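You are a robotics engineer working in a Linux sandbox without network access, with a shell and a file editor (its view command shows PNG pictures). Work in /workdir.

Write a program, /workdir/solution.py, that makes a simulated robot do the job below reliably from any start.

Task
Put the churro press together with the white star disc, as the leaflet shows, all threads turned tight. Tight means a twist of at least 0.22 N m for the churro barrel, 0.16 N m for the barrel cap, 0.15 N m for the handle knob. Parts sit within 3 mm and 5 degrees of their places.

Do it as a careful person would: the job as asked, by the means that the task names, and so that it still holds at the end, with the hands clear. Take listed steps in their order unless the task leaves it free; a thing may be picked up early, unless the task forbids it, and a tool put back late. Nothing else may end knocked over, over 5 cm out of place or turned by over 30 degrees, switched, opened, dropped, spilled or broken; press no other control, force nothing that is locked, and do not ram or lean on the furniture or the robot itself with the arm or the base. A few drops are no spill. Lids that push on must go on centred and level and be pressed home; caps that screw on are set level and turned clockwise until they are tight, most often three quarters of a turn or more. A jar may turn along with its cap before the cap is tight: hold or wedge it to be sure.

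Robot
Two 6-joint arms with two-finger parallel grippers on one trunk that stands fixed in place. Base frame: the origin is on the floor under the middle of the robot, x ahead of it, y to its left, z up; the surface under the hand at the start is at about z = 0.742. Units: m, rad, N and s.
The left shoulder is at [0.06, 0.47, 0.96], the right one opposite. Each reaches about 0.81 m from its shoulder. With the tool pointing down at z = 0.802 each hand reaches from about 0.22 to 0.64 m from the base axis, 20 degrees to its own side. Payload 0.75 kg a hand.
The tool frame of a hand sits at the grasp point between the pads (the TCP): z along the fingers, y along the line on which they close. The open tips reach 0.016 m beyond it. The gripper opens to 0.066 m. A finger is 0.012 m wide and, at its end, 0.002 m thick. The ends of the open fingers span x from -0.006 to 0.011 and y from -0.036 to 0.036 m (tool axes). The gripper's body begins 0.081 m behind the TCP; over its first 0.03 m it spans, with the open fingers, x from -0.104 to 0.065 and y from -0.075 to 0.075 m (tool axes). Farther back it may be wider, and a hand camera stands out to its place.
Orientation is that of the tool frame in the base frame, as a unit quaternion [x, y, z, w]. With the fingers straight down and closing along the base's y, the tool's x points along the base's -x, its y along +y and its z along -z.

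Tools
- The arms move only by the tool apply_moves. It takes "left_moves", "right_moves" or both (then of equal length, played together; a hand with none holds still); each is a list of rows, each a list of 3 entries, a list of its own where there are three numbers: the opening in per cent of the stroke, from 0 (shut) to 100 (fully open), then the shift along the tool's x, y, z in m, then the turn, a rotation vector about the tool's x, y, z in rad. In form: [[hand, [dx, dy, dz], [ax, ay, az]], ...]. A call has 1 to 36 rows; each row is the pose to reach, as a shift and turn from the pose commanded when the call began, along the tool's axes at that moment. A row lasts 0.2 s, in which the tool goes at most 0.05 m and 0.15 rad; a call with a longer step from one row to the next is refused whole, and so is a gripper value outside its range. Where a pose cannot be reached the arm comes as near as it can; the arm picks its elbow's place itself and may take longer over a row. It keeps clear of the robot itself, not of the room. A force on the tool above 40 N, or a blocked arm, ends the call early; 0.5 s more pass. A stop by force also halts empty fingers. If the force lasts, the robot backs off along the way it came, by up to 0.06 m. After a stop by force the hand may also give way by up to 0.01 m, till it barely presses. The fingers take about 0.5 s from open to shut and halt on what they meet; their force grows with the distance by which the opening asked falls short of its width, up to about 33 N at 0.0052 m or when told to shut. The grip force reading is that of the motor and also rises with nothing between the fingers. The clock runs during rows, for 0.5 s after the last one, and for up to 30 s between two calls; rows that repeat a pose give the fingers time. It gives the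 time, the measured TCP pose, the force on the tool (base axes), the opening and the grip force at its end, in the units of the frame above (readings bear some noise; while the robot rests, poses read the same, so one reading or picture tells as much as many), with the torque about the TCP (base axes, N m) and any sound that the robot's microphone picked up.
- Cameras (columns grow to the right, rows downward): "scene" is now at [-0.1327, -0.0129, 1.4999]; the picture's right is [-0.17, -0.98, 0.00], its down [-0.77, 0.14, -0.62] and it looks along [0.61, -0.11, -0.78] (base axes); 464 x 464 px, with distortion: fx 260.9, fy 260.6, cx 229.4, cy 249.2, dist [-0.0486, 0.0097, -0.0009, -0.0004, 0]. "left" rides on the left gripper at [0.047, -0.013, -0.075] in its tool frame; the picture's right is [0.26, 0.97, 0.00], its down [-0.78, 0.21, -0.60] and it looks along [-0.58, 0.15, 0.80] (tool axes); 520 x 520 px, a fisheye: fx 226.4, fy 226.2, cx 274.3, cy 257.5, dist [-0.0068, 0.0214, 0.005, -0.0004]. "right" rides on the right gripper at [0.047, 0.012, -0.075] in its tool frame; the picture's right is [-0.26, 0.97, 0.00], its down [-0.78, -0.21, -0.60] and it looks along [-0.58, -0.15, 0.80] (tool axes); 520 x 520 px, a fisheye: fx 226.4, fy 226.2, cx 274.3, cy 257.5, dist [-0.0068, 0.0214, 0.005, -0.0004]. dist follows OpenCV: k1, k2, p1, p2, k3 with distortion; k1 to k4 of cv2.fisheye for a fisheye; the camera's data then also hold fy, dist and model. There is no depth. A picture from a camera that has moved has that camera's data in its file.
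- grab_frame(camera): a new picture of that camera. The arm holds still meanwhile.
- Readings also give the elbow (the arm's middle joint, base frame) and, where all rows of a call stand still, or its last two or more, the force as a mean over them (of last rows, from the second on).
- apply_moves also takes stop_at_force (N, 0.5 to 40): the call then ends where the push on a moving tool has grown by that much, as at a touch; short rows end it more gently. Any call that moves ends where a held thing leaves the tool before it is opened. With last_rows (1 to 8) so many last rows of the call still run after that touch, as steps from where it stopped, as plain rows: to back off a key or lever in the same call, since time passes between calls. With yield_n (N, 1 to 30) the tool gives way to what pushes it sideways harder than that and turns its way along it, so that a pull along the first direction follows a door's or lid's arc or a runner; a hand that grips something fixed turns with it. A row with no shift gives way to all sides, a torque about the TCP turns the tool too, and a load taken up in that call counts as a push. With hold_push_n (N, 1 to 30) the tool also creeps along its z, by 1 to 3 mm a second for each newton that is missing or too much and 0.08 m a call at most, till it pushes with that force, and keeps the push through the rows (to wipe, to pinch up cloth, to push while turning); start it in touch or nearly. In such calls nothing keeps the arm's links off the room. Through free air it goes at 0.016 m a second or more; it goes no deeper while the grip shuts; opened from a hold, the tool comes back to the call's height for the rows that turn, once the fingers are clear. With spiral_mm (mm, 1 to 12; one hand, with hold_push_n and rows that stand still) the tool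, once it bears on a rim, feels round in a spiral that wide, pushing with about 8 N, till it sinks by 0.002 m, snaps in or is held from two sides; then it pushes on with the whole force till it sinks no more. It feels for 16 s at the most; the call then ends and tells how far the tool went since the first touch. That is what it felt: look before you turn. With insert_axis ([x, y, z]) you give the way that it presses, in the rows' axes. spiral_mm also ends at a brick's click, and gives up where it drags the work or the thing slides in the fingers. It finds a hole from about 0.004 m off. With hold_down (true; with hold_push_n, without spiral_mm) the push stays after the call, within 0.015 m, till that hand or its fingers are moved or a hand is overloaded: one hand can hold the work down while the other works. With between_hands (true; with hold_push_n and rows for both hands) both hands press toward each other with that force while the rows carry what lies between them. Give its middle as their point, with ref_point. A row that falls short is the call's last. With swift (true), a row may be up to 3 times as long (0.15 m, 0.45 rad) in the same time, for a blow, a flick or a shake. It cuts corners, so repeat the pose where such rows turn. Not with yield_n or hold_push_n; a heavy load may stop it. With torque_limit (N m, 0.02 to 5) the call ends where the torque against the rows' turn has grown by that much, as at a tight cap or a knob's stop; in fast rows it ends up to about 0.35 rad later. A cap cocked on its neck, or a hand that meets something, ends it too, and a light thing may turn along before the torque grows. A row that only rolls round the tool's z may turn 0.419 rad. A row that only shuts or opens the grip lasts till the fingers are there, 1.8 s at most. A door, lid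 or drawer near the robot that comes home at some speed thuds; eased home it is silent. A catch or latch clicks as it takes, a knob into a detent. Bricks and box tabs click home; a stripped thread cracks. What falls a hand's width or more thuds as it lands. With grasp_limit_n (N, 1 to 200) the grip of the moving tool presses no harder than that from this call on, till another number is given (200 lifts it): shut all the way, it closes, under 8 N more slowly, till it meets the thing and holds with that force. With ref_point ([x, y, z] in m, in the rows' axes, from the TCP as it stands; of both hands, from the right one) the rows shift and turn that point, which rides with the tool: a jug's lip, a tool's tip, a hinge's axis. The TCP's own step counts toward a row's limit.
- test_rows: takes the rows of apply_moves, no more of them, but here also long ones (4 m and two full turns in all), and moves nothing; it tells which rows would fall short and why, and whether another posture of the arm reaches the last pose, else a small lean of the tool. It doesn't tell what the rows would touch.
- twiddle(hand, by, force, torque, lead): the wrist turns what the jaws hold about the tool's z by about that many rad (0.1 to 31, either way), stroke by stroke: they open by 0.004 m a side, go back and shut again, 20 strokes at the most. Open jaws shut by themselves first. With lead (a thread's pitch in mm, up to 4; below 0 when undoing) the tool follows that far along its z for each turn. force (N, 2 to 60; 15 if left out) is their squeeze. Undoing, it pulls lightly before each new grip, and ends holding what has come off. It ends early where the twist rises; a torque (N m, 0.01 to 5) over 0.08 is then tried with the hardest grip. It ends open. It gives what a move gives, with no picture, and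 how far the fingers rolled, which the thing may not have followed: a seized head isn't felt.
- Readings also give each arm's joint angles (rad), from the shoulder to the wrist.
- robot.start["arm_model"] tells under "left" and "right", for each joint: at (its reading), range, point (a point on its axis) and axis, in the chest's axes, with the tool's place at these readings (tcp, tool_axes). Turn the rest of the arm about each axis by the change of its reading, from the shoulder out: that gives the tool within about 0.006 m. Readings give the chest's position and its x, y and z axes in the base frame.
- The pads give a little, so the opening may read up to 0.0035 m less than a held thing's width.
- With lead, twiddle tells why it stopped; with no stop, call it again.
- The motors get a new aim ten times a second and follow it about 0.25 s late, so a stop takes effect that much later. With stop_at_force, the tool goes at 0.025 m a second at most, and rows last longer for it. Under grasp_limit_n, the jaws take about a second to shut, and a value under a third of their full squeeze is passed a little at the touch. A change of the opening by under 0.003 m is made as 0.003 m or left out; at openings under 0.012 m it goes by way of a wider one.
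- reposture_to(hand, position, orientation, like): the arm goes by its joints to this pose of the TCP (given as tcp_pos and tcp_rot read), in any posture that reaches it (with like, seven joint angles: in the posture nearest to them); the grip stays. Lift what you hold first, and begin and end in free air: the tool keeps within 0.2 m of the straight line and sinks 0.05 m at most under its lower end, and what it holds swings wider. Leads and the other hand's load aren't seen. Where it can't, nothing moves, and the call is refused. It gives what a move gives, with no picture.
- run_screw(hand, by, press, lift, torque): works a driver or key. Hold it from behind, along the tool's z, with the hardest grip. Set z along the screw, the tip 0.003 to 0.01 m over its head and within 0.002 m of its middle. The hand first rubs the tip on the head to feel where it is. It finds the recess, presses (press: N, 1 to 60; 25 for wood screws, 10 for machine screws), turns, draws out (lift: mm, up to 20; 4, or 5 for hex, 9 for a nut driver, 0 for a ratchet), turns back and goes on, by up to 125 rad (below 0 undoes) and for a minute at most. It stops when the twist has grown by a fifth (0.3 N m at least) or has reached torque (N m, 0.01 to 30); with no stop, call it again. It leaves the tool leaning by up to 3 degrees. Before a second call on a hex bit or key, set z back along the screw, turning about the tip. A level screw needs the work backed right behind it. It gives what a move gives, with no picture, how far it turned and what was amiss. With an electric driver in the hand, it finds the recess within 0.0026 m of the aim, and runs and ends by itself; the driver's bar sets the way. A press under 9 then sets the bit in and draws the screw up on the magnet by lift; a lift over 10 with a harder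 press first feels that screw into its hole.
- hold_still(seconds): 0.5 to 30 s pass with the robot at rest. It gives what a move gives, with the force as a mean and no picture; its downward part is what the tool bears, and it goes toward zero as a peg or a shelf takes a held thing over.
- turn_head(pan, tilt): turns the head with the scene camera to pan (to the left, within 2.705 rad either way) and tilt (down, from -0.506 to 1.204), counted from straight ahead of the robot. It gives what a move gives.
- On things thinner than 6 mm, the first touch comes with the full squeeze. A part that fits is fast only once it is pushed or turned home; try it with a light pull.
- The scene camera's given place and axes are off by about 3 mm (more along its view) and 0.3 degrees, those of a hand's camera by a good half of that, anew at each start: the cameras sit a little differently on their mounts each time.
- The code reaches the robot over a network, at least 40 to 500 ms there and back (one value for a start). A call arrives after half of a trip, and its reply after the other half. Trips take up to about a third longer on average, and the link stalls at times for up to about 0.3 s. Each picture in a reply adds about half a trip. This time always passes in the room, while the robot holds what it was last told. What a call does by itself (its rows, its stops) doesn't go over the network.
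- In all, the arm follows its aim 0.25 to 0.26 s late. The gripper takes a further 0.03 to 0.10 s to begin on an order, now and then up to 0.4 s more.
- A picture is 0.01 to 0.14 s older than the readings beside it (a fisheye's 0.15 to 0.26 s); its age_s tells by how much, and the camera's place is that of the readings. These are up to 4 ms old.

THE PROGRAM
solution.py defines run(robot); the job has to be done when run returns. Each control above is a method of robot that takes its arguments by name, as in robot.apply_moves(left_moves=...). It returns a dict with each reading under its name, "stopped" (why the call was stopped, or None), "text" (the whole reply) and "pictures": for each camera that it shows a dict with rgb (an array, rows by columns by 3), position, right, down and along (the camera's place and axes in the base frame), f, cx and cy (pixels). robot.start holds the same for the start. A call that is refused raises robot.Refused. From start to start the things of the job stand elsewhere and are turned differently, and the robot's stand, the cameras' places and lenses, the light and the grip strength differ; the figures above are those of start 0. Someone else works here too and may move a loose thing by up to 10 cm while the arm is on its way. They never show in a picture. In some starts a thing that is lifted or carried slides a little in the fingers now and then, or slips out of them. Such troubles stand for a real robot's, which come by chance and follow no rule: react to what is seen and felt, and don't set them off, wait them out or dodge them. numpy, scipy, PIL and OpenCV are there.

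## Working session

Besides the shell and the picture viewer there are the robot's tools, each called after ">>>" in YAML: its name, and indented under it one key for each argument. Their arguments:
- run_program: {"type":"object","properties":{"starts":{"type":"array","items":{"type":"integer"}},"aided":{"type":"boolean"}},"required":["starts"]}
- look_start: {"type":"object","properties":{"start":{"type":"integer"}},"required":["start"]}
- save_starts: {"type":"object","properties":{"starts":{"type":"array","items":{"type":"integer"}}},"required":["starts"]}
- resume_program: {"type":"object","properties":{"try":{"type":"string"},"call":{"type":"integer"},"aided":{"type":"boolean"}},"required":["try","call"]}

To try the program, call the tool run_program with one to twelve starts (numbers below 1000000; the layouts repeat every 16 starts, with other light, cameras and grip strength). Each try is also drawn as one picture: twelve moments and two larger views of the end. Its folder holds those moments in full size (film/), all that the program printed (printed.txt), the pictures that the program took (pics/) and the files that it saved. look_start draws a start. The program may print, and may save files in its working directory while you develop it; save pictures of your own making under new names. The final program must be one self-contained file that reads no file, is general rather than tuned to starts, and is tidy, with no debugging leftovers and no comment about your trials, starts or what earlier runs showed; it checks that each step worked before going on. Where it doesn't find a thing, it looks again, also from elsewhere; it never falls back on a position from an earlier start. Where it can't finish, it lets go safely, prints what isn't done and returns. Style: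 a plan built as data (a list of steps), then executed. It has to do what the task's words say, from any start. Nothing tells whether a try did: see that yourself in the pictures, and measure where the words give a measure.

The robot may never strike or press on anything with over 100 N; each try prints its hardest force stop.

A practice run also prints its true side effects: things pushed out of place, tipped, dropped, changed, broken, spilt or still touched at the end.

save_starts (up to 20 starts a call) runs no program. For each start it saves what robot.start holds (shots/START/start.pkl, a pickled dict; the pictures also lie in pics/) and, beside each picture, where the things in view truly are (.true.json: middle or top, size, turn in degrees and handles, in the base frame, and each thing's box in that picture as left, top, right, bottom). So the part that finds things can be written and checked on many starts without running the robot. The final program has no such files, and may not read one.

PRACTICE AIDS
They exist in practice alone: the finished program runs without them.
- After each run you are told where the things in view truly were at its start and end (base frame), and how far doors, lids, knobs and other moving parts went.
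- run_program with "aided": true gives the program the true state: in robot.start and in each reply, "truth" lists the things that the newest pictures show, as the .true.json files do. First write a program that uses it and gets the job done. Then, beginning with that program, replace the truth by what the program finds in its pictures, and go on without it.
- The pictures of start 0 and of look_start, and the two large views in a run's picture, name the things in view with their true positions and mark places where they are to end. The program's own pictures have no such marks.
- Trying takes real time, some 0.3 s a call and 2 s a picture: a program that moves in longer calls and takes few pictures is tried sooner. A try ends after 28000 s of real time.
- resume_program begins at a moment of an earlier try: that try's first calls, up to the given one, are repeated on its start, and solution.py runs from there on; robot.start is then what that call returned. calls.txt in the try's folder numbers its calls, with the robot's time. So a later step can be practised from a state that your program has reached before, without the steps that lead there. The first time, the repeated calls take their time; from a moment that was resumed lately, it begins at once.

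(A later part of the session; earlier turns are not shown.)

View /workdir/dev/v.png

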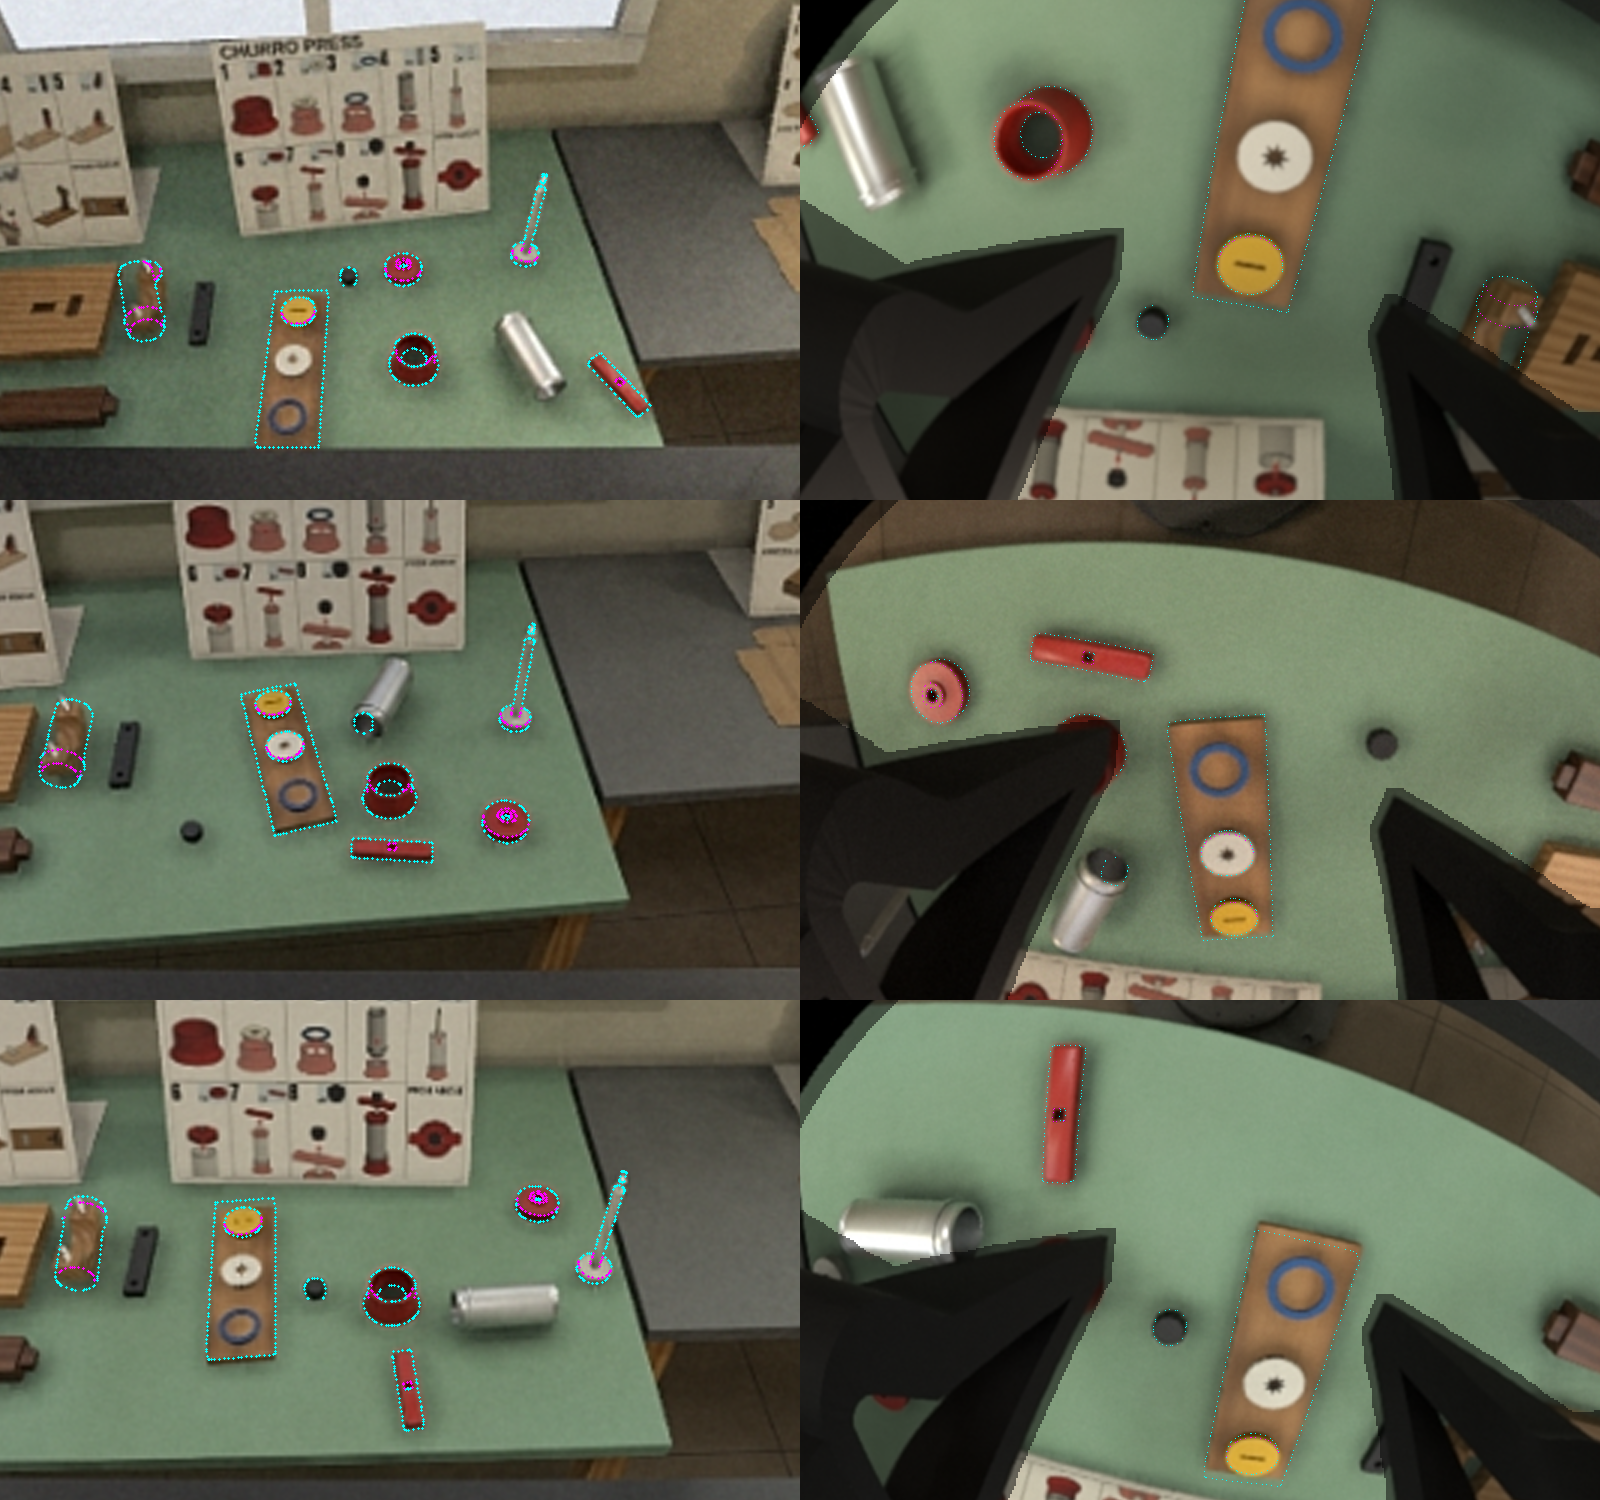

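```bash
cd /workdir; ls -la . src dev runs; cat src/a_geometry.py src/b_shapes.py
```

```text
.:
total 44
drwxr-xr-x  8 agent agent 4096 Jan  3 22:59 .
drwxr-xr-x 22 root  root  4096 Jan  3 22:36 ..
drwxr-xr-x  2 agent agent 4096 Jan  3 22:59 dev
drwxr-xr-x  2 agent agent 4096 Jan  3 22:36 pics
drwxr-xr-x 10 agent agent 4096 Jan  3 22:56 runs
drwxr-xr-x 18 agent agent 4096 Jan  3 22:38 shots
-rw-r--r--  1 agent agent 4371 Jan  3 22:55 solution.py
drwxr-xr-x  2 agent agent 4096 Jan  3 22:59 src
drwxr-xr-x  3 agent agent 4096 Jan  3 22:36 start0

dev:
total 110548
drwxr-xr-x 2 agent agent      4096 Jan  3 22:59 .
drwxr-xr-x 8 agent agent      4096 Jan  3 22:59 ..
-rw-r--r-- 1 agent agent      1770 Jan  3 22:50 arm1.py
-rw-r--r-- 1 agent agent      1332 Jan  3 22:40 base0.py
-rw-r--r-- 1 agent agent      1415 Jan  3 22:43 cam.py
-rw-r--r-- 1 agent agent      2425 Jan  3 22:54 fing.py
-rw-r--r-- 1 agent agent      6395 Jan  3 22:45 fitdev.py
-rw-r--r-- 1 agent agent 106022760 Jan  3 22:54 geo.pkl
-rw-r--r-- 1 agent agent      3261 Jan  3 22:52 geo.py
-rw-r--r-- 1 agent agent      1807 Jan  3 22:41 kin.py
-rw-r--r-- 1 agent agent      1392 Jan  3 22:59 lib.py
-rw-r--r-- 1 agent agent       734 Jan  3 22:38 list.py
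-rw-r--r-- 1 agent agent   4584831 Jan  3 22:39 sheet.png
-rw-r--r-- 1 agent agent      1050 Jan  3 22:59 t.py
-rw-r--r-- 1 agent agent   2530529 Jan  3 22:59 v.png

runs:
total 40
drwxr-xr-x 10 agent agent 4096 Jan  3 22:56 .
drwxr-xr-x  8 agent agent 4096 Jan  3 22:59 ..
drwxr-xr-x  3 agent agent 4096 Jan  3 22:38 002_start1
drwxr-xr-x  4 agent agent 4096 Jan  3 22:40 003_start4
drwxr-xr-x  4 agent agent 4096 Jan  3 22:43 004_start11
drwxr-xr-x  4 agent agent 4096 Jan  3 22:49 005_start0
drwxr-xr-x  4 agent agent 4096 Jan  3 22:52 006_start13
drwxr-xr-x  4 agent agent 4096 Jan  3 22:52 006_start14
drwxr-xr-x  4 agent agent 4096 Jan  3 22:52 006_start4
drwxr-xr-x  4 agent agent 4096 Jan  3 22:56 007_start14

src:
total 48
drwxr-xr-x 2 agent agent  4096 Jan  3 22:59 .
drwxr-xr-x 8 agent agent  4096 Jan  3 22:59 ..
-rw-r--r-- 1 agent agent  4978 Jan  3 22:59 a_geometry.py
-rw-r--r-- 1 agent agent  7561 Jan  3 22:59 b_shapes.py
-rw-r--r-- 1 agent agent 24383 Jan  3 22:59 c_vision.py
"""Assembles the churro press with two arms.

The parts are found by fitting their outlines to the pictures. One Kalman filter keeps their poses together
with the errors of the arms and cameras, so every picture also calibrates the robot. PLAN, at the end of the
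file, lists the steps of the leaflet; each is carried out, checked and, if need be, tried again.
"""
import itertools
from dataclasses import dataclass, field

import cv2
import numpy as np
from scipy import ndimage
from scipy.spatial import cKDTree
from scipy.spatial.transform import Rotation

MM = 0.001
DEG = np.pi / 180
UP = np.array([0.0, 0.0, 1.0])
SIDES = ("left", "right")


class Setback(Exception):
    """A step did not go as it should."""


# ---------------------------------------------------------------- poses (4 x 4 matrices)

def norm(v):
    return np.linalg.norm(v, axis=-1)


def unit(v):
    return v / np.maximum(norm(v), 1e-12)[..., None]


def shift(x=0.0, y=0.0, z=0.0):
    pose = np.eye(4)
    pose[:3, 3] = x, y, z
    return pose


def turn(axis, angle):
    i, j = {"x": (1, 2), "y": (2, 0), "z": (0, 1)}[axis]
    pose = np.eye(4)
    pose[i, i] = pose[j, j] = np.cos(angle)
    pose[j, i] = np.sin(angle)
    pose[i, j] = -pose[j, i]
    return pose


def inverse(pose):
    back = np.eye(4)
    back[:3, :3] = pose[:3, :3].T
    back[:3, 3] = -pose[:3, 3] @ pose[:3, :3]
    return back


def carry(pose, points):
    return np.asarray(points) @ pose[:3, :3].T + pose[:3, 3]


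def nudged(pose, twist):
    """The pose shifted by twist[:3] and turned about its own origin by twist[3:], both in the outer axes."""
    new = pose.copy()
    new[:3, :3] = cv2.Rodrigues(np.array(twist[3:], float))[0] @ pose[:3, :3]
    new[:3, 3] += twist[:3]
    return new


def gap(start, end):
    """The twist that nudges one pose into the other."""
    return np.r_[end[:3, 3] - start[:3, 3], Rotation.from_matrix(end[:3, :3] @ start[:3, :3].T).as_rotvec()]


def slope(function, x, entries):
    """How the pose function(x) moves with each of the given entries of x."""
    here, columns = function(x), np.zeros((6, len(x)))
    for i in entries:
        near = x.copy()
        near[i] += 1e-6
        change = (function(near) - here) / 1e-6
        spin = change[:3, :3] @ here[:3, :3].T
        columns[:, i] = *change[:3, 3], spin[2, 1], spin[0, 2], spin[1, 0]
    return columns


def lean(pose):
    return np.arccos(np.clip(pose[2, 2], -1, 1))


def heading(pose):
    return np.arctan2(pose[1, 0], pose[0, 0])


def wrap(angle, period=2 * np.pi):
    return (angle + period / 2) % period - period / 2


def ramp(value, zero, one):
    return np.clip((value - zero) / (one - zero), 0, 1)


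# ---------------------------------------------------------------- the arms (the left mirrors the right)

MIRROR = np.diag([1.0, -1.0, 1.0, 1.0])
DOWN = turn("y", np.pi)
SHOULDER = shift(0.06, -0.47, 0.96)
UPPER_ARM = shift(0.0595, 0, 0.3)
FOREARM, HAND = 0.3, 0.1997
JOINT_LOW = np.array([-3.054, -1.815, 0.035, -3.054, -1.832, -3.054])
JOINT_HIGH = np.array([3.054, 1.221, 3.106, 3.054, 2.199, 3.054])
STROKE = 0.0665


def sided(side, pose):
    return MIRROR @ pose @ MIRROR if side == "left" else pose


def links(side, q):
    """The frames of elbow, wrist and tool."""
    elbow = SHOULDER @ turn("z", q[0]) @ turn("y", q[1]) @ UPPER_ARM
    wrist = elbow @ turn("y", q[2] - np.pi / 2) @ shift(FOREARM)
    tool = wrist @ turn("x", q[3]) @ turn("y", q[4] + np.pi / 2) @ turn("z", q[5]) @ shift(z=HAND)
    return sided(side, elbow), sided(side, wrist), sided(side, tool)


def postures(side, tool):
    """The joint angles that give a tool pose: one set for each way of bending the wrist, or none."""
    tool = sided(side, tool)
    wrist = tool[:3, 3] - HAND * tool[:3, 2] - SHOULDER[:3, 3]
    upper, crank = norm(UPPER_ARM[:3, 3]), np.arctan2(UPPER_ARM[0, 3], UPPER_ARM[2, 3])
    cosine = (wrist @ wrist - upper ** 2 - FOREARM ** 2) / (2 * upper * FOREARM)
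    if abs(cosine) > 1:
        return []
    bend = np.arccos(cosine)
    waist, elbow = np.arctan2(wrist[1], wrist[0]), bend + crank
    shoulder = (np.arctan2(np.hypot(*wrist[:2]), wrist[2]) - crank
                - np.arctan2(FOREARM * np.sin(bend), upper + FOREARM * cosine))
    rest = turn("y", np.pi / 2 - shoulder - elbow) @ turn("z", -waist) @ tool
    found = []
    for way in (1, -1):
        roll, pitch = np.arctan2(way * rest[1, 2], -way * rest[2, 2]), way * np.arccos(np.clip(rest[0, 2], -1, 1))
        spin = heading(turn("y", -pitch - np.pi / 2) @ turn("x", -roll) @ rest)
        found.append(np.array([waist, shoulder, elbow, roll, pitch, spin]))
    return found


def burden(q):
    """Roughly the torque of the arm's own weight on each joint."""
    forearm = q[1] + q[2] - np.pi / 2
    hand = 0.8 * (np.cos(forearm) * np.cos(q[4]) - np.sin(forearm) * np.sin(q[4]) * np.cos(q[3]))
    elbow = hand + 3.8 * np.cos(forearm)
    return np.array([0, elbow + 6.6 * np.sin(q[1] + 0.2), elbow, 0, hand, 0])
# ---------------------------------------------------------------- the parts

class Shape:
    """A solid made of lofts. A loft is (colour, rings of corners, indices of the rings that show as creases)."""

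    def __init__(self, *lofts):
        quads, normals, paints, edges = [], [], [], []
        for colour, rings, creases in lofts:
            paint = COLOURS.index(colour)
            ahead = np.roll(rings, -1, 1)
            above, across = np.roll(rings, -1, 0), np.roll(ahead, -1, 0)
            normal = unit(np.cross(across - rings, above - ahead))
            quads.append(np.stack([rings, ahead, across, above], 2).reshape(-1, 4, 3))
            normals.append(normal.reshape(-1, 3))
            paints += [paint] * len(quads[-1])
            for k, i in np.ndindex(rings.shape[:2]):
                for end, first, second, crease in ((ahead[k, i], normal[k, i], normal[k - 1, i], k in creases),
                                                   (above[k, i], normal[k, i - 1], normal[k, i], False)):
                    run = end - rings[k, i]
                    if np.cross(first, second) @ run > 1e-9 and norm(run) > 0.2 * MM:
                        count = int(norm(run) / (2 * MM)) + 1
                        edges += [(*(rings[k, i] + run * (n + 0.5) / count), *unit(run), *first, *second,
                                   crease, paint) for n in range(count)]
        edges = np.array(edges)
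        self.quads, self.normals, self.paints = np.vstack(quads), np.vstack(normals), np.array(paints)
        self.points, self.runs, self.first, self.second = np.split(edges[:, :12], 4, axis=1)
        self.creased, self.edge_paints = edges[:, 12] > 0, edges[:, 13].astype(int)
        self.middle = (self.points.min(0) + self.points.max(0)) / 2
        self.reach = norm(self.points - self.middle).max()
        self.height = self.points[:, 2].max()
        self.skin = thinned(self.points, 3 * MM)
        self.hull = thinned(self.points, 14 * MM)

    def contour(self, pose, eye):
        """The edge points that face an eye: place, direction, outward side, paint, and which are only creases."""
        sight = carry(inverse(pose), eye) - self.points
        first, second = (sight * self.first).sum(1) > 0, (sight * self.second).sum(1) > 0
        shown = (first != second) | (first & self.creased)
        axes = pose[:3, :3].T
        return (carry(pose, self.points[shown]), self.runs[shown] @ axes,
                unit(self.first + self.second)[shown] @ axes, self.edge_paints[shown], (first & second)[shown])

    def strike(self, pose, eye, points):
        """Where rays from the eye through the points meet the solid (1 is at the point), and the paint there."""
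        back = inverse(pose)
        eye = carry(back, eye)
        rays = carry(back, points) - eye
        depth, paint = np.full(len(rays), np.inf), np.full(len(rays), -1)
        near = np.flatnonzero(norm(np.cross(unit(rays), self.middle - eye)) < self.reach)
        level = ((self.quads[:, 0] - eye) * self.normals).sum(1)
        facing = level < 0
        if len(near) and facing.any():
            corners = self.quads[facing] - eye
            walls = np.cross(corners, np.roll(corners, -1, 1))
            inside = np.all([rays[near] @ walls[:, k].T <= 0 for k in range(4)], axis=0)
            hits = np.where(inside, level[facing] / np.minimum(rays[near] @ self.normals[facing].T, -1e-12), np.inf)
            depth[near], paint[near] = hits.min(1), self.paints[facing][hits.argmin(1)]
        return depth, paint


def spread(points, cell):
    """The indices of one point for each cell of a grid."""
    return np.unique(np.floor(points / cell), axis=0, return_index=True)[1]


def thinned(points, cell):
    return points[spread(points, cell)]


def turned(colour, profile, creases=()):
    """A loft turned from (radius, height) pairs in mm."""
    angle = np.arange(48) * np.pi / 24
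    return colour, MM * np.array([np.c_[r * np.cos(angle), r * np.sin(angle), np.full(48, z)]
                                  for r, z in profile]), creases


def milled(colour, profile, creases=()):
    """A loft of rectangles with cut corners: (half length, half width, cut, height) in mm."""
    rings = [[(a, b - c, z), (a - c, b, z), (c - a, b, z), (-a, b - c, z),
              (-a, c - b, z), (c - a, -b, z), (a - c, -b, z), (a, c - b, z)] for a, b, c, z in profile]
    return colour, MM * np.array(rings, float), creases


def block(colour, half_length, half_width, bottom, top):
    return milled(colour, [(0, 0, 0, bottom), (half_length, half_width, 0.1, bottom),
                           (half_length, half_width, 0.1, top), (0, 0, 0, top)])


@dataclass
class Kind:
    """What is known of a part beforehand."""
    shape: Shape
    colour: str
    rests: tuple            # the leans of its axis at which it can lie, the usual one first
    symmetry: float = 0.0   # the turn about its axis after which it looks the same; 0 if round
    width: float = 0.0      # between the fingers
    grips: tuple = ()       # heights on its axis at which the pads may take it

    def resting(self, tilt):
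        """The pose in which it lies at that lean, with its middle over the origin."""
        pose = turn("y", tilt) @ shift(*-self.shape.middle)
        return shift(z=-carry(pose, self.shape.points)[:, 2].min()) @ pose


COLOURS = ("red", "blue", "yellow", "white", "steel", "dark", "wood", "green", "other")
DISC_PROFILE = [(0, 0), (24.8, 0), (24.8, 5.6), (0, 5.6)]
BOARD_HALF, BOARD_HEIGHT = (125 * MM, 40 * MM), 18 * MM
FLANGE = (15 * MM, 19 * MM)
SQUARE = (147 * MM, 161 * MM)
SQUARE_HALF = 4.3 * MM

KINDS = {
    "board": Kind(Shape(block("wood", 125, 40, 0, 18)), "wood", (0,), np.pi),
    "ribbon disc": Kind(Shape(turned("yellow", DISC_PROFILE, (2,))), "yellow", (0,)),
    "star disc": Kind(Shape(turned("white", DISC_PROFILE, (2,))), "white", (0,), 0, 49.6 * MM, (3.5 * MM,)),
    "ring": Kind(Shape(turned("blue", [(18, 0), (24.7, 0), (24.7, 3.5), (18, 3.5)])),
                 "blue", (0,), 0, 49.4 * MM, (2 * MM,)),
    "foot": Kind(Shape(turned("red", [(32, 0), (35.3, 0), (28.8, 11.5), (28.8, 35.7), (25.7, 35.7), (25.7, 17.5),
                                      (17.7, 17.5), (17.7, 14), (25, 14)])),
                 "red", (0, np.pi), 0, 57.6 * MM, (25 * MM,)),
    "barrel": Kind(Shape(turned("steel", [(22, 0), (24.7, 0), (24.7, 15), (28, 15), (28, 19), (25, 19), (25, 120),
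                                          (22, 120)])),
                   "steel", (92 * DEG, 0, np.pi), 0, 50 * MM, (95 * MM, 75 * MM, 55 * MM)),
    "plunger": Kind(Shape(turned("white", [(0, 0), (21.2, 0), (21.2, 11.2), (6.15, 11.2), (6.15, 147), (0, 147)], (2,)),
                          turned("steel", [(0, 161), (3, 161), (3, 172.7), (0, 172.7)])),
                    "white", (0, 96.5 * DEG), 0, 12.3 * MM, (138 * MM,)),
    "cap": Kind(Shape(turned("red", [(25.5, 0), (28.5, 0), (28.85, 13.6), (11.6, 13.6), (11.6, 20), (6.4, 20),
                                     (6.4, 11), (25.5, 11)], (2, 4, 5))),
                "red", (0, np.pi), 0, 57.6 * MM, (7.5 * MM,)),
    "handle": Kind(Shape(milled("red", [(4.6, 4.6, 0.1, 0), (48.5, 9.5, 1, 0), (50, 11, 1.6, 1.5), (50, 11, 1.6, 12.8),
                                        (48.5, 9.5, 1, 14.3), (4.6, 4.6, 0.1, 14.3)], (5,))),
                   "red", (0,), np.pi, 22 * MM, (7.5 * MM,)),
    "knob": Kind(Shape(turned("dark", [(0, 0), (9, 0), (9, 3.4), (12.9, 4), (12.9, 16.5), (12.2, 19), (0, 19)])),
                 "dark", (0, np.pi / 2, np.pi), 0, 26 * MM, (12 * MM,)),
}
```

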